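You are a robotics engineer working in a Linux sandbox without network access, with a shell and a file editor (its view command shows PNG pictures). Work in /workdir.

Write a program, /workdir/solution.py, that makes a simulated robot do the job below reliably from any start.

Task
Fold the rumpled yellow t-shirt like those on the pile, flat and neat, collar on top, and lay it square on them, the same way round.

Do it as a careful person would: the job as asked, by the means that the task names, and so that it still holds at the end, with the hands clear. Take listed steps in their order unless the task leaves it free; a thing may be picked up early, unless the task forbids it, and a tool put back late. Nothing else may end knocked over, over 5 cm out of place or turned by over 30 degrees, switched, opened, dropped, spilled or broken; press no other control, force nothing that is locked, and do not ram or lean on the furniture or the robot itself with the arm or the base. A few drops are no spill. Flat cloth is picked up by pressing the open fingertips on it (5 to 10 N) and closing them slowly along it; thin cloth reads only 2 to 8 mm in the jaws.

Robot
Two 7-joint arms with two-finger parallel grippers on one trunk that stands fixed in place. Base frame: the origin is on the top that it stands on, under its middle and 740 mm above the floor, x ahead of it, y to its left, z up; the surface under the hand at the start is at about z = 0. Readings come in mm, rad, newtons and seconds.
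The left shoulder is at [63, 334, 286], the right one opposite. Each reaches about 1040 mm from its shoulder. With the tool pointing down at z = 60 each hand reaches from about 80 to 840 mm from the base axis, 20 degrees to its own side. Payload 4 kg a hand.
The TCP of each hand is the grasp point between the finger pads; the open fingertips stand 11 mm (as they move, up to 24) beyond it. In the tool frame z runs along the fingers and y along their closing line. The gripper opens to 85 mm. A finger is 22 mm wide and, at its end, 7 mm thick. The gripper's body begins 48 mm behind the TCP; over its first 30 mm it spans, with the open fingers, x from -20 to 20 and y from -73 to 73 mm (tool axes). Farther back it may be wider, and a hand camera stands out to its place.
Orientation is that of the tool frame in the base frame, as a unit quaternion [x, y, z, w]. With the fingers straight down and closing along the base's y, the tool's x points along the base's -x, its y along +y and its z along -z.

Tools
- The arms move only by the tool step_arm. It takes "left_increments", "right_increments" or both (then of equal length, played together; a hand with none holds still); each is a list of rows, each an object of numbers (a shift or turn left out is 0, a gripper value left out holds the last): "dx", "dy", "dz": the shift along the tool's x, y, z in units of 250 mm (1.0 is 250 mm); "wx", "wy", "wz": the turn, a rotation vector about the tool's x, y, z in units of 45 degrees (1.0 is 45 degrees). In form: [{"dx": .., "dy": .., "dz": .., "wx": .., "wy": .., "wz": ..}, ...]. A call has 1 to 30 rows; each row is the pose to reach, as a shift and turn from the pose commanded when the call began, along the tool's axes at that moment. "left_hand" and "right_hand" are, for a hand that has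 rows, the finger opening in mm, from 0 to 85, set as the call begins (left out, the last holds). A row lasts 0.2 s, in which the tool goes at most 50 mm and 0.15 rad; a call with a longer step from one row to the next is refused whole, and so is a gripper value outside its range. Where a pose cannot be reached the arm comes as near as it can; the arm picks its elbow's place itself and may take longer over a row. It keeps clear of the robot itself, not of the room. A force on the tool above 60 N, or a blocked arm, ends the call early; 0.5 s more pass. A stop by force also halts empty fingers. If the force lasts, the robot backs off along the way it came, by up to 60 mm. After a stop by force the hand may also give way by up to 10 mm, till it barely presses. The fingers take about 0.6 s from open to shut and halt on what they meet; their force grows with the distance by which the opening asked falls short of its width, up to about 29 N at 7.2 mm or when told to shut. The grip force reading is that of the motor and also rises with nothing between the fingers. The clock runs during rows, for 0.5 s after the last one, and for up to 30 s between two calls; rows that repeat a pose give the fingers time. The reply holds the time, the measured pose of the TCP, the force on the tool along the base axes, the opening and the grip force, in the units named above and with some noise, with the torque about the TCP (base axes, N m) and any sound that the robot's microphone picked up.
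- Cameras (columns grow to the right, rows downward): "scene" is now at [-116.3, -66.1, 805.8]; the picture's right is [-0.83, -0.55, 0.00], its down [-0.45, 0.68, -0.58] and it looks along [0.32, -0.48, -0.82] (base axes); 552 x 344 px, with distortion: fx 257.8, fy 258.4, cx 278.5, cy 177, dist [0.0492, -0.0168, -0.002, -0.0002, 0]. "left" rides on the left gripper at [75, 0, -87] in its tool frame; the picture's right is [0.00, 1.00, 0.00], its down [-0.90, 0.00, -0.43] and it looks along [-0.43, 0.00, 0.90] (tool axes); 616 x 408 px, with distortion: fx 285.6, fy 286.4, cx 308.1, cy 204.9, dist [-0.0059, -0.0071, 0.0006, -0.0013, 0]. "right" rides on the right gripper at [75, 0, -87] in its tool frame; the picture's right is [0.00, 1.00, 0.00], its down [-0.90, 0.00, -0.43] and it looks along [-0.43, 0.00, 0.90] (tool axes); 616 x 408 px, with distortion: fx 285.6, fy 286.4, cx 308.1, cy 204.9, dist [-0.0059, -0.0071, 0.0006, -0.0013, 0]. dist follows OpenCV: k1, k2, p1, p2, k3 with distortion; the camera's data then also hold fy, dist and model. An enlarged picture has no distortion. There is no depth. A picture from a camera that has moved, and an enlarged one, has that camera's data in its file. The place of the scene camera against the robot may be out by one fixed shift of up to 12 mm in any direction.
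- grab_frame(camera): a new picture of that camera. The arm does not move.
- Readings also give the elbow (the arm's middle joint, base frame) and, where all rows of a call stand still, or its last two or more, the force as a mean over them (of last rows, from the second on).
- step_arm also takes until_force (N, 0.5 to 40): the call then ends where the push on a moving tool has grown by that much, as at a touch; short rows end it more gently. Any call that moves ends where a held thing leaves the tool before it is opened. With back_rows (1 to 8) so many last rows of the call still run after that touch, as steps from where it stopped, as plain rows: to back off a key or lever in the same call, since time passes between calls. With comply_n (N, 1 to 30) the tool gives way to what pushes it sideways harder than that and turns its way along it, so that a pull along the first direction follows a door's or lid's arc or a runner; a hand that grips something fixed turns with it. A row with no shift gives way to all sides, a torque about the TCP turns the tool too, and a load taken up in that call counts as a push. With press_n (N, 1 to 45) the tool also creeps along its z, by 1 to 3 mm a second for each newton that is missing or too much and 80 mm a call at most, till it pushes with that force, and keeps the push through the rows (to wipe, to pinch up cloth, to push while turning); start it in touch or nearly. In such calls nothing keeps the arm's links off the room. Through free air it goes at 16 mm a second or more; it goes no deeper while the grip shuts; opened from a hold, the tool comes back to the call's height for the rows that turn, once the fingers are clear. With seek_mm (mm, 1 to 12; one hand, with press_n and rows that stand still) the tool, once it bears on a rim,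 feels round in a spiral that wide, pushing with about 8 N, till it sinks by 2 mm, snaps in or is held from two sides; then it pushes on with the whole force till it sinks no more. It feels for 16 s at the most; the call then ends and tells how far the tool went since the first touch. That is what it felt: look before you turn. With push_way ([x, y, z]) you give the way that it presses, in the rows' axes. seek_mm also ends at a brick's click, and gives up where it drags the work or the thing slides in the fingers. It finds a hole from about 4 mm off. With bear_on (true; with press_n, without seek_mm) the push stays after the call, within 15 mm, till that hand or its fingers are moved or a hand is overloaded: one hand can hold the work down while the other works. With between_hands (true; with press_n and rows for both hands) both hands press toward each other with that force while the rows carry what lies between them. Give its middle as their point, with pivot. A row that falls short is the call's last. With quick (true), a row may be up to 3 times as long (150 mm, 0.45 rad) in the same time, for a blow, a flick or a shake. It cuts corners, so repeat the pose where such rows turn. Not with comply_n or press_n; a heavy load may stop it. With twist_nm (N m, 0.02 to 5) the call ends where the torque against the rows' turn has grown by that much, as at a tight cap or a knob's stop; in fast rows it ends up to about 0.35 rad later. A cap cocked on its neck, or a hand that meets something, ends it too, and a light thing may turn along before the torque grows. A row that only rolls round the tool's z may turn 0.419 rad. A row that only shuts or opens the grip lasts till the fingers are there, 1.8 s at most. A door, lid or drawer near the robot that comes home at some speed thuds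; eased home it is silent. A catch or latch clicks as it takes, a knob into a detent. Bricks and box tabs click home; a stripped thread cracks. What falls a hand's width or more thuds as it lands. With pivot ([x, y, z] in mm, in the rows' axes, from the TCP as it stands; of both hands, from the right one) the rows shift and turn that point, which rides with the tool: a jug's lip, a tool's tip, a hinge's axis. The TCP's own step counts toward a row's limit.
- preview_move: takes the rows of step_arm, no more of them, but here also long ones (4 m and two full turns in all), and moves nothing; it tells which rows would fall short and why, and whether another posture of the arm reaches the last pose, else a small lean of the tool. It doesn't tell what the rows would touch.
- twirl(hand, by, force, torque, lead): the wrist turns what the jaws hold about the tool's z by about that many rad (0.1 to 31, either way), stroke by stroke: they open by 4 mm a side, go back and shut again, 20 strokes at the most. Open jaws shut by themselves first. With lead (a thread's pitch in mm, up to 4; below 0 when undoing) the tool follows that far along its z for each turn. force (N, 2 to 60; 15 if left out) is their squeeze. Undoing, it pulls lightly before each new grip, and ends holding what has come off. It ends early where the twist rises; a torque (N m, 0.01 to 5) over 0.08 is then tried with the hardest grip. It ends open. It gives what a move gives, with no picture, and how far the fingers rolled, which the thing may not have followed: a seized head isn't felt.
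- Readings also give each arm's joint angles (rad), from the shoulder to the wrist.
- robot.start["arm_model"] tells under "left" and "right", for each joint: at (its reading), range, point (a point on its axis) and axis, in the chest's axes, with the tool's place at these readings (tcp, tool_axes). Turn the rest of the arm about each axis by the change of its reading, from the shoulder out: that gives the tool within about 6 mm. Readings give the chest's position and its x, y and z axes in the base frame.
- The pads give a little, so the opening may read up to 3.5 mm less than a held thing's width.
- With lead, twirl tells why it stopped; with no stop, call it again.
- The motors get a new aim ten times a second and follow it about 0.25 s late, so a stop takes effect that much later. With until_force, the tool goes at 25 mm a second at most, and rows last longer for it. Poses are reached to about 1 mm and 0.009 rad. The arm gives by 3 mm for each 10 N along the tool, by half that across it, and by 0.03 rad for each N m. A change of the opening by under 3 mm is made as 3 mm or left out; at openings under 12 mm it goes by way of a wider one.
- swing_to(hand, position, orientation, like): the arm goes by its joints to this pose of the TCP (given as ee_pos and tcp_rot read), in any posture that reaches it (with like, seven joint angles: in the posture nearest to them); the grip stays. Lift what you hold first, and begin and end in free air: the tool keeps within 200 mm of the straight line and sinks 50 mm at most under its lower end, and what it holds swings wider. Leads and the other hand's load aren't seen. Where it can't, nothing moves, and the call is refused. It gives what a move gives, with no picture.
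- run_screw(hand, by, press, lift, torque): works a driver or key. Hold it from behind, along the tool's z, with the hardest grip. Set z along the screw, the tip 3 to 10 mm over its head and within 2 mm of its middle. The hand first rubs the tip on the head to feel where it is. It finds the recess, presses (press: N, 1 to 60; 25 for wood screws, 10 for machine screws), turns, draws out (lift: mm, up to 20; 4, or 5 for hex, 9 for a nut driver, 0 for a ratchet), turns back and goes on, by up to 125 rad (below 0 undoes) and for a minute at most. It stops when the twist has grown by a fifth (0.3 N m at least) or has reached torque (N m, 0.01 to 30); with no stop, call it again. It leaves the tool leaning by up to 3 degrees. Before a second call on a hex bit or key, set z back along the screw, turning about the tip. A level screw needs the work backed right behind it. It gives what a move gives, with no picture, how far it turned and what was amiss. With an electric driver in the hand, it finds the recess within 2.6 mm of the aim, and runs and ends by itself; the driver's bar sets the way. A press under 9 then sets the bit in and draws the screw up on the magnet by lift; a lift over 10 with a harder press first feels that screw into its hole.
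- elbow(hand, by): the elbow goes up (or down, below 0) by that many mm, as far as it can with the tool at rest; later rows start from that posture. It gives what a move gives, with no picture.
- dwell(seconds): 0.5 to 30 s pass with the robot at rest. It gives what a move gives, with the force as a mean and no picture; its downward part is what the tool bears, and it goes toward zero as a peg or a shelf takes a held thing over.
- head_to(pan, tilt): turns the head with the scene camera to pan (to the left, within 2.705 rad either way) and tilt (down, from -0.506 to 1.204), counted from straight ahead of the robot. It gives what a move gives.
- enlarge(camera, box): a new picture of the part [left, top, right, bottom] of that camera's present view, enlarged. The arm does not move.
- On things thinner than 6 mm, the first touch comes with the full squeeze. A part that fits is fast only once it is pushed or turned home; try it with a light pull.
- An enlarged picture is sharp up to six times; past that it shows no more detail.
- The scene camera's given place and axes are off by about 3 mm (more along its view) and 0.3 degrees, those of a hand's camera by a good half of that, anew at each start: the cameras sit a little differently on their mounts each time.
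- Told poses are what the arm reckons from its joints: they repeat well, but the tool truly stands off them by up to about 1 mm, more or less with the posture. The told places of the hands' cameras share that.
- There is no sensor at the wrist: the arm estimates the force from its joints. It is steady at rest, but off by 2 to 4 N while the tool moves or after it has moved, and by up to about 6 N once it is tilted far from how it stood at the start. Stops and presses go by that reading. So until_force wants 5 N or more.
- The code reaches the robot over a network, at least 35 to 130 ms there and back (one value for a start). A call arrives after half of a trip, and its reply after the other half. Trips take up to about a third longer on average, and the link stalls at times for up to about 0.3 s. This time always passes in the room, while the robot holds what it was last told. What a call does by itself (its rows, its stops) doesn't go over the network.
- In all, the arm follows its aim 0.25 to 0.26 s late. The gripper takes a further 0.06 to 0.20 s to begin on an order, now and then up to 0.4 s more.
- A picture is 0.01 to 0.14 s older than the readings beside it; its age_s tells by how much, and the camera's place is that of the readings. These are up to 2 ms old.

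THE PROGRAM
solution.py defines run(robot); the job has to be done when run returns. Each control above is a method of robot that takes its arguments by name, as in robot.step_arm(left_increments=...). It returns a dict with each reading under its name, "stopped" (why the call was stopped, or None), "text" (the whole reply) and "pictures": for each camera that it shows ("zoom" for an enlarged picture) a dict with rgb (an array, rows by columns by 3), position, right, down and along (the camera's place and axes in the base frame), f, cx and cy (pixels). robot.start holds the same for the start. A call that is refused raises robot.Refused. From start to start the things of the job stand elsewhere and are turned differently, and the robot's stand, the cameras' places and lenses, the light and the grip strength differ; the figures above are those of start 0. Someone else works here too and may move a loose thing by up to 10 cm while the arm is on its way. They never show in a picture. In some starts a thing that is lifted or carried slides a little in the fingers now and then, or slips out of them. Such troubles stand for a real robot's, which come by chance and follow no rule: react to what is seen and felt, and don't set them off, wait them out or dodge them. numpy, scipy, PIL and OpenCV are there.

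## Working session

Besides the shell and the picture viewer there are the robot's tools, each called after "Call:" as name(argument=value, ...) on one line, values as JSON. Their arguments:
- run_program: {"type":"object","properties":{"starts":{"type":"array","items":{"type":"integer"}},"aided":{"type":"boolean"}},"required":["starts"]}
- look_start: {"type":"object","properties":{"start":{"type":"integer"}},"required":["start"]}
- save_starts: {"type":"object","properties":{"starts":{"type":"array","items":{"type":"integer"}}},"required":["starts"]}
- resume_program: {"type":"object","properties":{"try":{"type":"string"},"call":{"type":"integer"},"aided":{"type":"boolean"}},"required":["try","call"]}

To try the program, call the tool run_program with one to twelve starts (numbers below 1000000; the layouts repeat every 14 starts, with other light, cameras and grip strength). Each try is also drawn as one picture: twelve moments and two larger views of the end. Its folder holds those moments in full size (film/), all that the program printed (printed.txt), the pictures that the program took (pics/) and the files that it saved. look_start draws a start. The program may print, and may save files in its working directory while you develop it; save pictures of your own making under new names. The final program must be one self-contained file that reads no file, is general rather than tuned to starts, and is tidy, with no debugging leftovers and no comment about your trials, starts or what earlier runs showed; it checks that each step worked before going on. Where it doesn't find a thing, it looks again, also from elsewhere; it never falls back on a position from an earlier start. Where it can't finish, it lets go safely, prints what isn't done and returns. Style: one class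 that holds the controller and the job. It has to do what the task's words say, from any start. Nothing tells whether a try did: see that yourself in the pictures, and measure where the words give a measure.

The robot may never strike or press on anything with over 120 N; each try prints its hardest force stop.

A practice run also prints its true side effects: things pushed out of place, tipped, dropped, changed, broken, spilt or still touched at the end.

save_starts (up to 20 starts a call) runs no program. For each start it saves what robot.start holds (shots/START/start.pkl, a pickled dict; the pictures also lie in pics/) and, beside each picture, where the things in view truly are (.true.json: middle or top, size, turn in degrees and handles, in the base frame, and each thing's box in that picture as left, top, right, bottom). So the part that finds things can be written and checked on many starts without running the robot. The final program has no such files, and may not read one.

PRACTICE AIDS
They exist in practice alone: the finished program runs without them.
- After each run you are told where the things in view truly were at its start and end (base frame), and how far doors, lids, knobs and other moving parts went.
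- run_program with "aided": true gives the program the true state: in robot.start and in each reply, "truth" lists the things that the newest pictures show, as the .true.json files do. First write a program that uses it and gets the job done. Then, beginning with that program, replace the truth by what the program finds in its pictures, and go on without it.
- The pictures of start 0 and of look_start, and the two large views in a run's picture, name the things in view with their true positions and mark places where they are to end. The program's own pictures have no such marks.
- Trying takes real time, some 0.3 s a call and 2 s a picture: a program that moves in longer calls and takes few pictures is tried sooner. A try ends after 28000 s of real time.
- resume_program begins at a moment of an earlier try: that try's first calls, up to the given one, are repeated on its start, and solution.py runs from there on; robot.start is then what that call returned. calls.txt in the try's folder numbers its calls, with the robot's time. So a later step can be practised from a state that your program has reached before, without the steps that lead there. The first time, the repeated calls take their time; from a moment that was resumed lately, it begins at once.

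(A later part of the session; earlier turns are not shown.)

```bash
cd /workdir; sed -n 1,480p dev/core.py
```

```text
"""Folds a rumpled t-shirt and lays it on the pile of folded ones.

Lengths are in mm and angles in rad, in the base frame. A pose of a hand is
(x, y, z, yaw, lean x, lean y): the fingers point down and lean toward the lean
vector. A track is a list of (x, y, z, line), where line is the direction of the
jaws' closing line. On the shirt, v runs from the hem to the collar and u to the
left of that.
"""
import itertools
from contextlib import suppress
from types import SimpleNamespace

import cv2
import numpy as np
from scipy.optimize import minimize
from scipy.spatial.transform import Rotation

HANDS = ("left", "right")
SIDE = {"left": 1, "right": -1}
OTHER = {"left": "right", "right": "left"}
UPPER_ARM, FOREARM, TOOL = 420.8, 314.3, 309.5
DOWN = Rotation.from_quat([0, 1, 0, 0])
# Spheres that enclose the wrist, gripper and camera: tool x, tool z, radius.
TOOL_SPHERES = np.array([[0, -310, 46], [0, -245, 42], [0, -180, 46], [48, -190, 42],
                         [0, -115, 45], [72, -95, 28], [0, -60, 48], [0, -5, 33]], float)
RADII = np.array([48, 48, 48, 48, 48, 42, 42, *TOOL_SPHERES[:, 2]])
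# Upright cylinders to keep out of, round the post of the head: place, top, radius, weight.
HEAD_POST = [((0, 0), 450, 55, 2), ((0, 0), 450, 42, 14), ((-45, 0), 900, 50, 10)]
LEANS = np.array([(a, b) for a in np.arange(-6, 7) * 0.15 for b in np.arange(-6, 7) * 0.15
                  if np.hypot(a, b) < 0.91])
ANY_WAY = [(np.pi / 2 + a, np.pi * back + a) for a in np.linspace(-1.2, 1.2, 9) for back in (0, 1)]
FINGERTIP = 20        # how far the pinched cloth is beyond the TCP
PUSH_Z = 18           # height of the TCP with the open fingers against the lowest shirt of the pile
TOUCH_Z = 28          # height of the TCP with the fingertips just over the table
PARKED = 0.6          # how far outward an idle arm is turned
PERCH_Z = 540         # height at which the arms pass over whatever stands on the table
LOW, TALL = 60, 440   # least and greatest height assumed for whatever stands on the table
FEASIBLE = 150        # highest cost of a plan that is carried out
LIFTS = 20            # most lifts spent on spreading the shirt out, in one attempt
ATTEMPTS = 5
# What a lift was: by which parts the shirt was taken, whether it then went onto the working place.
TIP, PAIR, SHOULDERS, HEM, HEM_TO_WORK, MISHAP = "tip", "pair", "shoulders", "hem", "hem to work", "mishap"

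CELL, ORIGIN, GRID = 2.0, np.array([-250.0, -1000.0]), (700, 1000)

HALF_BODY, LENGTH, THICKNESS = 158, 430, 22
HALF_SHIRT = [(HALF_BODY, 0), (HALF_BODY, 250), (195, 237), (240, 325), (150, 385), (55, 430), (0, 420)]


def unit(angle):
    return np.stack([np.cos(angle), np.sin(angle)], -1)


def bearing(vector):
    return np.arctan2(vector[..., 1], vector[..., 0])


def wrap(angle, period=2 * np.pi):
    return (angle + period / 2) % period - period / 2


def norm(vector):
    vector = np.asarray(vector)
    return np.sqrt(np.einsum("...i,...i", vector, vector))


def excess(value):
    """Cost of overstepping a limit by so many mm."""
    return (np.maximum(value, 0) / 10) ** 2


def rotation(pose):
    return Rotation.from_rotvec([pose[5], -pose[4], 0]) * Rotation.from_rotvec([0, 0, pose[3]]) * DOWN


def to_table(frame, points):
    """Points (u, v) of a frame (x, y, direction of v) in the base frame."""
    points = np.asarray(points, float)
    return frame[:2] + points[..., :1] * unit(frame[2] + np.pi / 2) + points[..., 1:] * unit(frame[2])


def to_frame(frame, points):
    return (np.asarray(points) - frame[:2]) @ np.array([unit(frame[2] + np.pi / 2), unit(frame[2])]).T


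def sample(grid, points):
    """Values of a map of the table at these points."""
    cells = ((np.asarray(points)[..., :2] - ORIGIN) / CELL).astype(np.float32)
    flat = cells.reshape(1, -1, 2) if cells.ndim < 3 else cells
    return cv2.remap(grid, flat, None, cv2.INTER_LINEAR, borderMode=cv2.BORDER_REPLICATE).reshape(cells.shape[:-1])


def disc(radius):
    size = 2 * int(round(radius / CELL)) + 1
    return cv2.getStructuringElement(cv2.MORPH_ELLIPSE, (size, size))


def depth_map(mask):
    """Distance to the edge of a mask: positive inside, negative outside."""
    mask = mask.astype(np.uint8)
    return CELL * (cv2.distanceTransform(mask, cv2.DIST_L2, 5) - cv2.distanceTransform(1 - mask, cv2.DIST_L2, 5))


class Trouble(Exception):
    """A step did not go as planned."""


class ShirtFolder:
    def __init__(self, robot):
        self.robot = robot
        self.reply = robot.dwell(seconds=0.5)
        model, chest = robot.start["arm_model"], np.array(self.reply["chest position"])
        self.shoulder = {h: chest + [*model[h]["point"][0][:2], model[h]["point"][1][2]] for h in HANDS}
        self.cells = ORIGIN + CELL * np.stack(np.meshgrid(*map(np.arange, GRID)), -1)
        self.lanes = None         # distance to the nearest thing on the table, other than the shirts
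        self.room = np.full(GRID[::-1], 1000, np.float32)     # the same, counting the pile
        self.floor_cost = None    # how unfit each place is for the shirt
        self.pile = None
        self.way_back = []        # frames through which the pile has been slid
        self.laden = False        # whether the shirt may be on the pile
        self.failures = 0
        self.shirt_at = None
        self.work = None
        self.work_middle = None
        self.released = None
        self.random = np.random.default_rng(0)
        self.pose = {}
        self.read_poses(HANDS)

    # ------------------------------------------------------------------ planning

    def azimuth(self, hand, point):
        return bearing(np.asarray(point)[..., :2] - self.shoulder[hand][:2])

    def nearer_hand(self, point):
        return min(HANDS, key=lambda h: norm(point - self.shoulder[h][:2]))

    def posture(self, hand, poses, tall=TALL):
        """Enclosing spheres, cost and joint angles of the elbow-up arm, for each of the poses."""
        point, yaw, leans = poses[:, :3], poses[:, 3], poses[:, 4:]
        tilt = Rotation.from_rotvec(np.c_[leans[:, 1], -leans[:, 0], np.zeros(len(leans))])
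        tool_z, tool_x = tilt.apply([0, 0, -1]), tilt.apply(np.c_[-unit(yaw), np.zeros(len(leans))])
        shoulder, wrist = self.shoulder[hand], point - TOOL * tool_z
        reach, radius, azimuth = norm(wrist - shoulder), norm((wrist - shoulder)[:, :2]), self.azimuth(hand, wrist)
        rise = np.arctan2(wrist[:, 2] - shoulder[2], radius) + np.arccos(np.clip(
            (reach ** 2 + UPPER_ARM ** 2 - FOREARM ** 2) / (2 * UPPER_ARM * reach), -1, 1))
        upper = np.c_[unit(azimuth) * np.cos(rise)[:, None], np.sin(rise)]
        elbow = shoulder + UPPER_ARM * upper
        fore = (wrist - elbow) / norm(wrist - elbow)[:, None]
        hinge, level_hinge = np.cross(fore, tool_z), np.c_[unit(azimuth + np.pi / 2), np.zeros(len(leans))]
        bend = np.arccos(np.clip((fore * tool_z).sum(1), -1, 1))
        twist = np.arctan2((np.cross(level_hinge, hinge) * fore).sum(1), (level_hinge * hinge).sum(1))
        roll = np.arctan2((tool_x * hinge).sum(1), (tool_x * np.cross(tool_z, hinge)).sum(1))
        plain_roll = yaw - azimuth - np.pi
        roll = plain_roll + wrap(roll - plain_roll)

        spheres = np.stack([shoulder + upper * UPPER_ARM * k for k in (0, 0.25, 0.5, 0.75, 1)]
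                           + [elbow + (wrist - elbow) * k for k in (0.33, 0.67)]
                           + [point + x * tool_x + z * tool_z for x, z, _ in TOOL_SPHERES], 1)
        height = spheres[..., 2]
        room = np.maximum(sample(self.room, spheres), 0)
        cost = 0.2 * excess(25 + RADII - np.hypot(room, np.maximum(height - tall, 0)))[:, 2:].sum(1)
        # What overhangs the table is nearer to the fingers than the map shows.
        leeway = np.hypot(room[:, -1], np.maximum(height[:, -1] - min(tall, LOW), 0))
        cost += 18 * excess(41 - leeway) + 4 * excess(68 - leeway)
        cost += excess(RADII + 8 - height)[:, :-1].sum(1)
        for place, top, width, weight in [*HEAD_POST, *((self.shoulder[h][:2], 300, 70, 2) for h in HANDS)]:
            gap = np.hypot(norm(spheres[:, 5:, :2] - place), np.maximum(height[:, 5:] - top, 0)) - RADII[5:] - width
            cost += weight * excess(-gap).sum(1)
        cost += 3 * (excess(262 - reach) + 60 * excess(251 - reach) + excess(reach - 715) + 12 * excess(reach - 726)
                     + excess(90 - radius) + excess(300 * (bend - 1.88)) + excess(300 * (abs(roll) - 2.7)))
        cost += 3 * excess(170 - norm(point[:, :2] - self.shoulder[OTHER[hand]][:2]))
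        cost += excess(200 * (0.25 - bend)) + excess(50 * (abs(twist) - 1.2)) + 3 * norm(leans) ** 2
        sign = -SIDE[hand]
        joints = np.c_[sign * azimuth, np.pi / 2 - rise, np.zeros(len(leans)),
                       np.arccos(np.clip((upper * fore).sum(1), -1, 1)), -sign * twist, bend, sign * roll]
        return spheres.astype(np.float32), cost, joints

    def choices(self, hand, track, holding, tall):
        """For each usable way round of the jaws: the best leans at every point of the track."""
        if holding:
            turns = [track[0, 3] + np.pi / 2 + np.pi * round((self.pose[hand][3] - track[0, 3] - np.pi / 2) / np.pi)]
        else:
            ideal = self.azimuth(hand, track[len(track) // 2]) + np.pi - (track[len(track) // 2, 3] - track[0, 3])
            first = ideal + wrap(track[0, 3] + np.pi / 2 - ideal, np.pi)
            turns = [first, first - np.copysign(np.pi, first - ideal)]
        leans = []
        for line, *fixed in track[:, 3:]:
            along, across = (np.arange(-10, 11)[:, None] * 0.07 if np.isnan(lean) else np.array([[lean]]) for lean in fixed)
            leans.append(LEANS if np.isnan(fixed).all() else along * unit(line) + across * unit(line + np.pi / 2))
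        if holding:
            leans[0] = self.pose[hand][None, 4:]
        counts = [len(options) for options in leans]
        found = []
        for turn in turns:
            poses = np.c_[np.repeat(track[:, :4] + [0, 0, 0, turn - track[0, 3]], counts, 0), np.concatenate(leans)]
            poses[:, :2] -= FINGERTIP * poses[:, 4:]
            # Near the end of the wrist's range the jaws lag behind, and the cloth takes the twist.
            roll = poses[:, 3] - self.azimuth(hand, poses) - np.pi
            lag = roll - np.clip(roll, -2.5, 2.5)
            lag[0] *= not holding
            poses[:, 3] -= lag
            spheres, cost, _ = self.posture(hand, poses, tall)
            cost += 14 * lag ** 2
            steps = []
            for part in np.split(np.arange(len(poses)), np.cumsum(counts)[:-1]):
                best = part[np.argsort(cost[part])[:36]]
                steps.append(SimpleNamespace(poses=poses[best], spheres=spheres[best], cost=cost[best]))
            found.append((sum(step.cost[0] for step in steps), steps))
        least = min(total for total, _ in found)
        return [steps for total, steps in found if total < least + 30]

    @staticmethod
    def crowding(first, second):
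        """Cost of the two arms' nearness, for every pair of their postures."""
        a, b = first.transpose(1, 0, 2), second.transpose(1, 0, 2)
        bound_a, bound_b = (RADII + norm(arm - arm[:, :1]).max(1) for arm in (a, b))
        i, j = np.nonzero(norm(a[:, None, 0] - b[:, 0]) < bound_a[:, None] + bound_b + 70)
        squared = norm(a)[i, :, None] ** 2 + norm(b)[j, None] ** 2 - 2 * a[i] @ b[j].transpose(0, 2, 1)
        gap = (np.sqrt(abs(squared)) - np.float32(RADII[i] + RADII[j])[:, None, None]).min(0, initial=70)
        return 0.15 * excess(70 - gap) + 4 * excess(30 - gap)

    def plan(self, tracks, holding=False, tall=TALL):
        """Picks yaws and leans along the tracks, so that the arms reach and keep clear.

        A point of a track may go on with a fixed lean along the closing line and one across it.
        The plan holds its cost, the hands' poses, the cost up to each, and where among these the points are.
        """
        hands = list(tracks)
        keys = np.array([[(*point, np.nan, np.nan)[:6] for point in tracks[h]] for h in hands], float)
        parts = np.ceil(np.maximum(norm(np.diff(keys[..., :3], axis=1)) / 110,
                                   abs(np.diff(keys[..., 3], axis=1)) / 0.6).max(0) + 1e-6).astype(int)
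        marks = np.r_[0, np.cumsum(parts)]
        options = [self.choices(h, np.c_[tuple(np.interp(np.arange(marks[-1] + 1), marks, c) for c in key.T)], holding, tall)
                   for h, key in zip(hands, keys)]
        idle = OTHER[hands[0]]
        parked = self.posture(idle, self.perch_pose(idle, SIDE[idle] * PARKED)[None])[0]
        best = None
        for arms in itertools.product(*options):
            total, totals, history = 0, [], []
            for i, steps in enumerate(zip(*arms)):
                if i:
                    sources = []
                    for axis, (arm, step) in enumerate(zip(arms, steps)):
                        change = 12 * norm(step.poses[:, None, 4:] - arm[i - 1].poses[:, 4:]) ** 2
                        moved = np.moveaxis(total, axis, -1)[..., None, :] + change
                        sources.append(np.moveaxis(moved.argmin(-1), -1, axis))
                        total = np.moveaxis(moved.min(-1), -1, axis)
                    history.append(sources)
                if len(steps) == 1:
                    total = total + steps[0].cost + self.crowding(steps[0].spheres, parked)[:, 0]
                else:
                    total = total + steps[0].cost[:, None] + steps[1].cost + self.crowding(steps[0].spheres, steps[1].spheres)
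                totals.append(total)
            if best is None or total.min() < best[0][-1].min():
                best = totals, history, arms
        totals, history, arms = best
        picks = [list(np.unravel_index(totals[-1].argmin(), totals[-1].shape))]
        for sources in reversed(history):
            pick = list(picks[0])
            for axis in reversed(range(len(hands))):
                pick[axis] = sources[axis][tuple(pick)]
            picks.insert(0, pick)
        poses = {h: np.array([step.poses[pick[k]] for step, pick in zip(arms[k], picks)]) for k, h in enumerate(hands)}
        running = [float(total[tuple(pick)]) for total, pick in zip(totals, picks)]
        return SimpleNamespace(cost=running[-1], poses=poses, running=running, marks=marks)

    def way_up(self, hand, start):
        """Track from a point near the table to the arm's perch, high up beside its shoulder."""
        x, y, z, line = start[:4]
        radius = norm(np.array([x, y]) - self.shoulder[hand][:2])
        outward = unit(self.azimuth(hand, start))
        high = self.shoulder[hand][:2] + max(radius, 230) * outward
        return [(x, y, z + 80, line), (*high, max(z + 80, np.clip(1250 - 1.3 * radius, 150, 490)), line),
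                (*(self.shoulder[hand][:2] + 190 * outward), PERCH_Z, line)]

    def plan_visit(self, tracks, tilt=0.0, leave=True, tall=TALL):
        """Plans tracks that begin with a pinch, with the way there from the perches and back."""
        whole = {}
        for h, (first, *rest) in tracks.items():
            over, *higher = self.way_up(h, first)
            leans = (-tilt, *first[5:])
            whole[h] = [*higher[::-1], (*over, *leans), (*first[:4], *leans), *rest,
                        *(self.way_up(h, [first, *rest][-1]) if leave else [])]
        return self.plan(whole, tall=tall)

    # -------------------------------------------------------------------- moving

    def command(self, tool, **arguments):
        try:
            self.reply = getattr(self.robot, tool)(**arguments)
        except self.robot.Refused as refusal:
            raise Trouble(f"the robot refused {tool}") from refusal

    def read_poses(self, hands):
        for h in hands:
            turn, place = Rotation.from_quat(self.reply[h + "_tcp_rot"]), np.array(self.reply[h + "_ee_pos"])
            along = turn.apply([0, 0, 1])
            lean = along[:2] / np.sinc(np.arccos(np.clip(-along[2], -1, 1)) / np.pi)
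            yaw = (Rotation.from_rotvec([lean[1], -lean[0], 0]).inv() * turn * DOWN.inv()).as_rotvec()[2]
            near = self.pose[h][3] if h in self.pose else (
                self.azimuth(h, place) + np.pi - SIDE[h] * self.reply[h + "_joint angles"][6])
            self.pose[h] = np.array([*place, near + wrap(yaw - near), *lean])

    def here(self, hand):
        pose = self.pose[hand]
        return np.array([*(pose[:2] + FINGERTIP * pose[4:]), pose[2], pose[3] - np.pi / 2])

    def step(self, rows, opening=None, **options):
        """One call of step_arm through these poses; tells whether the hands got to the last."""
        for h, poses in rows.items():
            back = rotation(self.pose[h]).inv()
            options[h + "_increments"] = [
                dict(zip(("dx", "dy", "dz", "wx", "wy", "wz"),
                         map(float, (*back.apply(pose[:3] - self.pose[h][:3]) / 250,
                                     *(back * rotation(pose)).as_rotvec() / (np.pi / 4))))) for pose in poses]
            if opening is not None:
                options[h + "_hand"] = float(opening)
        self.command("step_arm", **options)
        self.pose.update({h: np.array(poses[-1]) for h, poses in rows.items()})
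        stopped, text = self.reply["stopped"], self.reply["text"]
        limit = 40 if "quick" in options and "out of reach" not in text else 8
        if "blocked" in text or not (stopped or "press_n" in options or self.on_course(rows, limit)):
            self.command("dwell", seconds=0.5)
        arrived = not stopped and self.on_course(rows, limit)
        if not arrived or "press_n" in options:
            self.read_poses(rows)
        return arrived

    def on_course(self, hands, limit):
        """Whether the hands are within so many mm, and hundredths of a rad, of their poses."""
        return all(norm(self.reply[h + "_ee_pos"] - self.pose[h][:3]) < limit
                   and (Rotation.from_quat(self.reply[h + "_tcp_rot"]).inv() * rotation(self.pose[h])).magnitude() < limit / 100
                   for h in hands)

    def follow(self, poses, stride=46, opening=None):
        """Moves the hands together through these poses, stride mm a row."""
        hands = list(poses)
        ahead = np.array([poses[h] for h in hands], float)
        options = {"quick": True} if stride > 50 else {}
        setbacks = 0
        while True:
            path = np.concatenate([np.array([self.pose[h] for h in hands])[:, None], ahead], 1)
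            legs = np.diff(path, axis=1)
            turn = abs(legs[..., 3]) + norm(legs[..., 4:])
            clock = np.r_[0, np.cumsum(np.maximum(norm(legs[..., :3]) / stride,
                                                  turn / (0.38 if options else 0.14)).max(0) + 1e-6)]
            times = np.linspace(0, clock[-1], int(clock[-1]) + 2)[1:31]
            rows = {h: np.c_[tuple(np.interp(times, clock, c) for c in path[k].T)] for k, h in enumerate(hands)}
            if self.step(rows, opening, **options):
                reached = times[-1]
            else:
                setbacks += 1
                if "left the tool" in self.reply["text"]:
                    raise Trouble("the shirt slipped out of the fingers")
                if setbacks > 2 or max(norm(np.array(self.reply[h + "_ft_force"])) for h in hands) > 25:
                    raise Trouble("an arm was held up")
                reached = times[np.argmin(sum(norm(rows[h][:, :3] - self.pose[h][:3]) for h in hands))] - 0.5
            ahead = ahead[:, clock[1:] > reached + 1e-9]
            if not ahead.shape[1]:
                return

    def carry_out(self, plan, first, last, stride=46, opening=None):
        """Follows a plan from one point of its tracks to another."""
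        span = slice(plan.marks[first] + 1, plan.marks[last] + 1)
        self.follow({h: poses[span] for h, poses in plan.poses.items()}, stride, opening)

    def stay(self, hands, rows=1, opening=None, **options):
        self.step({h: [self.pose[h]] * rows for h in hands}, opening, **options)

    def swing(self, hand, pose):
        self.command("swing_to", hand=hand, position=pose[:3].tolist(), orientation=rotation(pose).as_quat().tolist(),
                     like=self.posture(hand, pose[None])[2][0].tolist())
        self.pose[hand] = pose.copy()
        if self.reply["stopped"] or norm(self.reply[hand + "_ee_pos"] - pose[:3]) > 25:
            del self.pose[hand]
            self.read_poses([hand])
            raise Trouble(f"the {hand} arm was held up")

    def perch_pose(self, hand, azimuth):
        return np.array([*(self.shoulder[hand][:2] + 190 * unit(azimuth)), PERCH_Z, azimuth + np.pi, *(0.35 * unit(azimuth))])

    def park(self, hand):
        pose = self.perch_pose(hand, SIDE[hand] * PARKED)
        if abs(pose - self.pose[hand]).max() > 1:
            self.swing(hand, pose)

    def withdraw(self):
        """Takes both hands up to their perches from wherever they are."""
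        tracks = {}
        for h in HANDS:
            track = self.way_up(h, self.here(h))
            tracks[h] = [self.here(h), *([track[-1]] * 3 if self.pose[h][2] > 480 else track)]
        self.carry_out(self.plan(tracks, holding=True), 0, -1)

    def holds(self, hand):
        return 0.6 < self.reply[hand + "_width"] < 18

    def approach(self, plan, opening, wary):
        """Goes down to the first point of a visit; if wary, feeling for anything in the way."""
        hands = list(plan.poses)
        if len(hands) == 1:
            self.park(OTHER[hands[0]])
        for h in hands:
            self.swing(h, plan.poses[h][0])
        self.carry_out(plan, 0, 1, 110, opening)
        self.carry_out(plan, 1, 2)
        if not wary:
            self.carry_out(plan, 2, 3, 35)
            return
        low = {h: plan.poses[h][plan.marks[3]] for h in hands}
        self.follow({h: [0.7 * self.pose[h] + 0.3 * low[h]] for h in hands}, 20)
        self.step({h: np.linspace(self.pose[h], low[h], 9)[1:] for h in hands}, until_force=9)
        if max(self.pose[h][2] - low[h][2] for h in hands) > 11:
            spot = min(low.values(), key=lambda pose: sample(self.room, pose))[:2]
            self.lanes = np.minimum(self.lanes, np.float32(norm(self.cells - spot)))
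            self.map_pile()
            raise Trouble("something is in the way of the fingers")

    def pinch(self, plan, opening):
        """Gathers the cloth at the first point of a visit."""
        hands = list(plan.poses)
        self.approach(plan, opening, min(sample(self.room, poses[plan.marks[3]]) for poses in plan.poses.values()) < 70)
        self.stay(hands, 3, press_n=7)
        for _ in range(5):
            before = {h: self.reply[h + "_width"] for h in hands}
            self.stay(hands, 2, opening=0, press_n=7)
            if all(self.reply[h + "_gripper_force"] > 14 or self.reply[h + "_width"] < 9
                   or before[h] - self.reply[h + "_width"] < 0.5 for h in hands):
                break
        if min(self.reply[h + "_gripper_force"] for h in hands) < 14:
            self.step({h: [self.pose[h] + [0, 0, 5, 0, 0, 0]] * 3 for h in hands})
        if not all(self.holds(h) for h in hands):
            raise Trouble("a pinch did not catch the cloth")

    def release(self, plan, opening=26):
        """Lets go at the end of a plan's tracks and returns to the perches."""
        self.released = np.array([self.pose[h][:2] for h in plan.poses])
        self.stay(plan.poses, 2, opening)
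        self.carry_out(plan, -4, -3, 35)
        self.carry_out(plan, -3, -1, 110)

    def let_go(self):
        """Puts down whatever is held, opens both hands and withdraws them."""
        self.read_poses(HANDS)
        hands = [h for h in HANDS if self.holds(h) and self.pose[h][2] > 130]
        if hands:
            low = {h: [self.here(h), [*self.here(h)[:2], 125, self.here(h)[3]]] for h in hands}
            plan = self.plan(low, holding=True)
            if plan.cost < FEASIBLE:
                with suppress(Trouble):
                    self.carry_out(plan, 0, 1)
        self.stay(HANDS, 2, np.clip(max(self.reply[h + "_width"] for h in HANDS), 40, 85))
        try:
            self.withdraw()
        except Trouble:
            for h in sorted(HANDS, key=lambda h: -self.pose[h][2]):
                self.park(h)

    # -------------------------------------------------------------------- seeing

    def picture(self, camera):
        return self.robot.grab_frame(camera=camera)["pictures"][camera]

    def overhead(self, picture, height):
        """The picture as a map of the level plane at this height, and the cells that it covers."""
        rays = (np.dstack([self.cells, np.full(GRID[::-1], height)]) - picture["position"]) @ np.array(
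            [picture["right"], picture["down"], picture["along"]]).T
        x, y = (rays[..., k] / np.maximum(rays[..., 2], 1) for k in (0, 1))
        k1, k2, p1, p2, k3 = picture.get("dist", [0] * 5)
        r2 = np.minimum(x * x + y * y, 2.5)
        gain = 1 + r2 * (k1 + r2 * (k2 + r2 * k3))
        column = picture["f"] * (x * gain + 2 * p1 * x * y + p2 * (r2 + 2 * x * x)) + picture["cx"]
        row = picture.get("fy", picture["f"]) * (y * gain + p1 * (r2 + 2 * y * y) + 2 * p2 * x * y) + picture["cy"]
        rgb = np.asarray(picture["rgb"], np.float32)
        seen = (rays[..., 2] > 1) & (column > 0) & (column < rgb.shape[1] - 1) & (row > 0) & (row < rgb.shape[0] - 1)
        view = cv2.remap(rgb, column.astype(np.float32), row.astype(np.float32), cv2.INTER_LINEAR)
        return view * seen[..., None], seen

    def yellow_things(self, picture, height, without=None):
```

Call:
run_program(starts=[60,74,88,58,59,61,63,57,62,64,66,67], aided=true)

```text
start 60: the program ran to its end; ended at 1585 s after 637 calls; force stops 0; side effects: none; picture: runs/039_start60/film.png
truly, at the start (base frame, mm): yellow t-shirt middle [324.0, -465.0, 26.0], its own corners (two of the hem, then the upper outer ends) [[307.0, -457.0, 1.0], [334.0, -518.0, 1.0], [352.0, -556.0, 5.0], [266.0, -385.0, 1.0]], the middle of its top edge [311.0, -580.0, 1.0], 24% lying open; folded yellow t-shirt middle [582.0, -485.0, 31.0], turned 1.0 degrees; folded yellow t-shirt middle [589.0, -474.0, 10.0], turned -1.0 degrees; leaf practice frame middle [578.0, 139.0, 25.0], turned 90.0 degrees; heart practice frame middle [581.0, -187.0, 25.0], turned 90.0 degrees
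truly, at the end (base frame, mm): yellow t-shirt middle [576.0, -491.0, 54.0], its own corners (two of the hem, then the upper outer ends) [[537.0, -400.0, 48.0], [601.0, -399.0, 44.0], [608.0, -430.0, 58.0], [531.0, -486.0, 57.0]], the middle of its top edge [565.0, -377.0, 46.0], 26% lying open
Trying again: an arm was held up.
Trying again: an arm was held up.
Trying again: something is in the way of the fingers.
Attempt 1 failed: the shirt would not lie flat.
The shirt lies folded on the pile.

start 74: the program ran to its end; ended at 1810 s after 790 calls; force stops 0; side effects: print tee is still touched; picture: runs/039_start74/film.png
truly, at the start (base frame, mm): yellow t-shirt middle [324.0, -465.0, 26.0], its own corners (two of the hem, then the upper outer ends) [[307.0, -457.0, 1.0], [334.0, -518.0, 1.0], [352.0, -556.0, 5.0], [266.0, -385.0, 1.0]], the middle of its top edge [311.0, -580.0, 1.0], 24% lying open; heart practice frame middle [581.0, -187.0, 25.0], turned 90.0 degrees; leaf practice frame middle [578.0, 139.0, 25.0], turned 90.0 degrees; folded yellow t-shirt middle [582.0, -485.0, 31.0], turned 1.0 degrees; staple gun lever middle [855.0, 36.0, 103.0], turned to -0.0 degrees (shut 0.0, open 20.0); folded yellow t-shirt middle [589.0, -474.0, 10.0], turned -1.0 degrees; staple gun middle [850.0, 10.0, 48.0], turned -100.0 degrees; punch needle middle [775.0, -247.0, 11.0], turned 92.0 degrees; punch needle middle [827.0, -247.0, 11.0], turned 86.0 degrees
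truly, at the end (base frame, mm): yellow t-shirt middle [243.0, -6.0, 8.0], its own corners (two of the hem, then the upper outer ends) [[155.0, -212.0, 2.0], [332.0, -178.0, 9.0], [388.0, 170.0, 16.0], [43.0, -19.0, 7.0]], the middle of its top edge [202.0, 153.0, 3.0], 78% lying open
truly, parts that move: staple gun lever turns from 0 (shut) to 20 (open) degrees: -0 at the start, -0 to -0 on the way, -0 at the end
Trying again: an arm was held up.
Trying again: an arm was held up.
Trying again: an arm was held up.
Attempt 1 failed: the shirt would not lie flat.
Trying again: an arm was held up.
Trying again: an arm was held up.
Trying again: an arm was held up.
Attempt 2 failed: the shirt would not lie flat.
Not done: the shirt does not lie neatly folded on the pile.

start 88: the program ran to its end; ended at 1785 s after 746 calls; force stops 0; side effects: none; picture: runs/039_start88/film.png
truly, at the start (base frame, mm): yellow t-shirt middle [324.0, -465.0, 26.0], its own corners (two of the hem, then the upper outer ends) [[307.0, -457.0, 1.0], [334.0, -517.0, 1.0], [352.0, -556.0, 5.0], [266.0, -385.0, 1.0]], the middle of its top edge [312.0, -579.0, 1.0], 24% lying open; heart practice frame middle [581.0, -186.0, 25.0], turned 90.0 degrees; folded yellow t-shirt middle [582.0, -485.0, 31.0], turned 1.0 degrees; folded yellow t-shirt middle [589.0, -474.0, 10.0], turned -1.0 degrees; leaf practice frame middle [578.0, 139.0, 25.0], turned 90.0 degrees
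truly, at the end (base frame, mm): yellow t-shirt middle [306.0, 75.0, 12.0], its own corners (two of the hem, then the upper outer ends) [[279.0, -139.0, 8.0], [323.0, -134.0, 3.0], [336.0, 20.0, 31.0], [317.0, 108.0, 31.0]], the middle of its top edge [344.0, 251.0, 35.0], 37% lying open
truly, parts that move: staple gun lever turns from 0 (shut) to 20 (open) degrees: -0 at the start, -0 to -0 on the way, -0 at the end
Trying again: an arm was held up.
Attempt 1 failed: a side fold did not hold.
Trying again: an arm was held up.
Trying again: an arm was held up.
Trying again: an arm was held up.
Trying again: an arm was held up.
Attempt 2 failed: the shirt would not lie flat.
Not done: the shirt does not lie neatly folded on the pile.

start 58: the program ran to its end; ended at 683 s after 281 calls; force stops 0; side effects: none; picture: runs/039_start58/film.png
truly, at the start (base frame, mm): yellow t-shirt middle [574.0, 393.0, 26.0], its own corners (two of the hem, then the upper outer ends) [[567.0, 375.0, 1.0], [625.0, 408.0, 1.0], [661.0, 430.0, 5.0], [500.0, 327.0, 1.0]], the middle of its top edge [689.0, 392.0, 1.0], 24% lying open; heart practice frame middle [387.0, 681.0, 25.0], turned 180.0 degrees; folded yellow t-shirt middle [685.0, 681.0, 31.0], turned 91.0 degrees; folded yellow t-shirt middle [674.0, 689.0, 10.0], turned 89.0 degrees; maple punch needle middle [581.0, -86.0, 11.0], turned 155.0 degrees; punch needle middle [447.0, 875.0, 11.0], turned -178.0 degrees; yarn ball middle [505.0, -252.0, 34.0], turned -150.0 degrees; punch needle middle [447.0, 927.0, 11.0], turned 176.0 degrees; leaf practice frame middle [61.0, 678.0, 25.0], turned 180.0 degrees; punch needle middle [447.0, 979.0, 11.0], turned 180.0 degrees
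truly, at the end (base frame, mm): yellow t-shirt middle [699.0, 680.0, 53.0], its own corners (two of the hem, then the upper outer ends) [[611.0, 642.0, 48.0], [608.0, 737.0, 50.0], [652.0, 739.0, 58.0], [684.0, 629.0, 56.0]], the middle of its top edge [583.0, 686.0, 43.0], 28% lying open
The shirt lies folded on the pile.

start 59: the program ran to its end; ended at 1059 s after 431 calls; force stops 0; side effects: none; picture: runs/039_start59/film.png
truly, at the start (base frame, mm): yellow t-shirt middle [583.0, 387.0, 26.0], its own corners (two of the hem, then the upper outer ends) [[577.0, 369.0, 1.0], [634.0, 405.0, 1.0], [669.0, 428.0, 5.0], [512.0, 319.0, 1.0]], the middle of its top edge [698.0, 391.0, 1.0], 24% lying open; heart practice frame middle [387.0, 681.0, 25.0], turned 180.0 degrees; maple punch needle middle [581.0, -86.0, 11.0], turned 155.0 degrees; folded yellow t-shirt middle [685.0, 681.0, 31.0], turned 91.0 degrees; punch needle middle [447.0, 875.0, 11.0], turned -178.0 degrees; folded yellow t-shirt middle [674.0, 689.0, 10.0], turned 89.0 degrees; yarn ball middle [505.0, -252.0, 34.0], turned -150.0 degrees
truly, at the end (base frame, mm): yellow t-shirt middle [699.0, 684.0, 55.0], its own corners (two of the hem, then the upper outer ends) [[602.0, 612.0, 45.0], [629.0, 734.0, 45.0], [672.0, 742.0, 66.0], [672.0, 643.0, 49.0]], the middle of its top edge [583.0, 698.0, 43.0], 27% lying open
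Attempt 1 failed: the folded shirt is not neat.
The shirt lies folded on the pile.

start 61: the program ran to its end; ended at 592 s after 248 calls; force stops 0; side effects: none; picture: runs/039_start61/film.png
truly, at the start (base frame, mm): yellow t-shirt middle [610.0, 389.0, 26.0], its own corners (two of the hem, then the upper outer ends) [[601.0, 372.0, 1.0], [663.0, 398.0, 1.0], [701.0, 415.0, 5.0], [529.0, 332.0, 1.0]], the middle of its top edge [725.0, 374.0, 1.0], 24% lying open; heart practice frame middle [387.0, 681.0, 25.0], turned 180.0 degrees; maple punch needle middle [581.0, -86.0, 11.0], turned 155.0 degrees; yarn ball middle [505.0, -252.0, 34.0], turned -150.0 degrees
truly, at the end (base frame, mm): yellow t-shirt middle [701.0, 684.0, 53.0], its own corners (two of the hem, then the upper outer ends) [[624.0, 643.0, 45.0], [621.0, 766.0, 43.0], [658.0, 734.0, 59.0], [641.0, 629.0, 55.0]], the middle of its top edge [577.0, 689.0, 43.0], 30% lying open
The shirt lies folded on the pile.

start 63: the program ran to its end; ended at 631 s after 260 calls; force stops 0; side effects: none; picture: runs/039_start63/film.png
truly, at the start (base frame, mm): yellow t-shirt middle [597.0, 374.0, 26.0], its own corners (two of the hem, then the upper outer ends) [[593.0, 355.0, 1.0], [646.0, 396.0, 1.0], [679.0, 422.0, 5.0], [532.0, 299.0, 1.0]], the middle of its top edge [711.0, 388.0, 1.0], 24% lying open; heart practice frame middle [337.0, 681.0, 25.0], turned 180.0 degrees; maple punch needle middle [531.0, -86.0, 11.0], turned 155.0 degrees; yarn ball middle [455.0, -252.0, 34.0], turned -150.0 degrees; folded yellow t-shirt middle [635.0, 681.0, 31.0], turned 91.0 degrees; folded yellow t-shirt middle [624.0, 689.0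, 10.0], turned 89.0 degrees
truly, at the end (base frame, mm): yellow t-shirt middle [647.0, 683.0, 53.0], its own corners (two of the hem, then the upper outer ends) [[549.0, 635.0, 50.0], [554.0, 713.0, 47.0], [606.0, 735.0, 57.0], [636.0, 651.0, 50.0]], the middle of its top edge [530.0, 682.0, 43.0], 27% lying open
The shirt lies folded on the pile.

start 57: the program ran to its end; ended at 1106 s after 463 calls; force stops 0; side effects: none; picture: runs/039_start57/film.png
truly, at the start (base frame, mm): yellow t-shirt middle [396.0, -374.0, 26.0], its own corners (two of the hem, then the upper outer ends) [[378.0, -368.0, 1.0], [414.0, -424.0, 1.0], [438.0, -460.0, 5.0], [327.0, -303.0, 1.0]], the middle of its top edge [401.0, -489.0, 1.0], 24% lying open; folded yellow t-shirt middle [682.0, -485.0, 31.0], turned 1.0 degrees; folded yellow t-shirt middle [689.0, -474.0, 10.0], turned -1.0 degrees; heart practice frame middle [681.0, -187.0, 25.0], turned 90.0 degrees; leaf practice frame middle [678.0, 139.0, 25.0], turned 90.0 degrees
truly, at the end (base frame, mm): yellow t-shirt middle [692.0, -495.0, 54.0], its own corners (two of the hem, then the upper outer ends) [[660.0, -413.0, 44.0], [739.0, -400.0, 48.0], [754.0, -442.0, 58.0], [690.0, -484.0, 52.0]], the middle of its top edge [700.0, -373.0, 42.0], 29% lying open
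truly, parts that move: staple gun lever turns from 0 (shut) to 20 (open) degrees: -0 at the start, -0 to -0 on the way, -0 at the end
Trying again: something is in the way of the fingers.
The shirt lies folded on the pile.

start 62: the program ran to its end; ended at 739 s after 314 calls; force stops 0; side effects: none; picture: runs/039_start62/film.png
truly, at the start (base frame, mm): yellow t-shirt middle [377.0, -485.0, 26.0], its own corners (two of the hem, then the upper outer ends) [[358.0, -486.0, 1.0], [412.0, -525.0, 1.0], [447.0, -549.0, 5.0], [287.0, -445.0, 1.0]], the middle of its top edge [424.0, -590.0, 1.0], 24% lying open; heart practice frame middle [681.0, -186.0, 25.0], turned 90.0 degrees; leaf practice frame middle [678.0, 140.0, 25.0], turned 90.0 degrees
truly, at the end (base frame, mm): yellow t-shirt middle [681.0, -499.0, 53.0], its own corners (two of the hem, then the upper outer ends) [[628.0, -397.0, 47.0], [732.0, -398.0, 55.0], [741.0, -462.0, 56.0], [637.0, -494.0, 51.0]], the middle of its top edge [688.0, -383.0, 43.0], 28% lying open
The shirt lies folded on the pile.

start 64: the program ran to its end; ended at 740 s after 301 calls; force stops 0; side effects: none; picture: runs/039_start64/film.png
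truly, at the start (base frame, mm): yellow t-shirt middle [404.0, -424.0, 26.0], its own corners (two of the hem, then the upper outer ends) [[386.0, -417.0, 1.0], [420.0, -475.0, 1.0], [441.0, -511.0, 5.0], [338.0, -350.0, 1.0]], the middle of its top edge [403.0, -539.0, 1.0], 24% lying open; folded yellow t-shirt middle [682.0, -485.0, 31.0], turned 1.0 degrees; folded yellow t-shirt middle [689.0, -474.0, 10.0], turned -1.0 degrees; heart practice frame middle [681.0, -187.0, 25.0], turned 90.0 degrees; leaf practice frame middle [678.0, 139.0, 25.0], turned 90.0 degrees
truly, at the end (base frame, mm): yellow t-shirt middle [682.0, -500.0, 52.0], its own corners (two of the hem, then the upper outer ends) [[648.0, -405.0, 45.0], [732.0, -405.0, 50.0], [739.0, -452.0, 59.0], [673.0, -463.0, 47.0]], the middle of its top edge [686.0, -380.0, 43.0], 28% lying open
The shirt lies folded on the pile.

start 66: the program ran to its end; ended at 1499 s after 628 calls; force stops 0; side effects: none; picture: runs/039_start66/film.png
truly, at the start (base frame, mm): yellow t-shirt middle [366.0, -445.0, 26.0], its own corners (two of the hem, then the upper outer ends) [[347.0, -445.0, 1.0], [399.0, -486.0, 1.0], [433.0, -511.0, 5.0], [277.0, -400.0, 1.0]], the middle of its top edge [408.0, -551.0, 1.0], 24% lying open; heart practice frame middle [681.0, -186.0, 25.0], turned 90.0 degrees; folded yellow t-shirt middle [682.0, -485.0, 31.0], turned 1.0 degrees; folded yellow t-shirt middle [689.0, -474.0, 10.0], turned -1.0 degrees; leaf practice frame middle [678.0, 140.0, 25.0], turned 90.0 degrees
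truly, at the end (base frame, mm): yellow t-shirt middle [684.0, -503.0, 53.0], its own corners (two of the hem, then the upper outer ends) [[657.0, -415.0, 47.0], [736.0, -433.0, 46.0], [695.0, -450.0, 48.0], [607.0, -463.0, 55.0]], the middle of its top edge [698.0, -385.0, 31.0], 27% lying open
Attempt 1 failed: the print of the shirt does not lie like those on the pile.
The shirt lies folded on the pile.

start 67: the program ran to its end; ended at 1330 s after 563 calls; force stops 0; side effects: none; picture: runs/039_start67/film.png
truly, at the start (base frame, mm): yellow t-shirt middle [505.0, -504.0, 26.0], its own corners (two of the hem, then the upper outer ends) [[487.0, -497.0, 1.0], [522.0, -554.0, 1.0], [544.0, -590.0, 5.0], [438.0, -431.0, 1.0]], the middle of its top edge [507.0, -619.0, 1.0], 24% lying open
truly, at the end (base frame, mm): yellow t-shirt middle [782.0, -583.0, 53.0], its own corners (two of the hem, then the upper outer ends) [[722.0, -503.0, 49.0], [836.0, -506.0, 44.0], [821.0, -553.0, 61.0], [725.0, -536.0, 61.0]], the middle of its top edge [790.0, -463.0, 32.0], 29% lying open
Attempt 1 failed: the shirt slipped out of the fingers.
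Trying again: a pinch did not catch the cloth.
Attempt 2 failed: the print of the shirt does not lie like those on the pile.
Not done: the shirt does not lie neatly folded on the pile.
```

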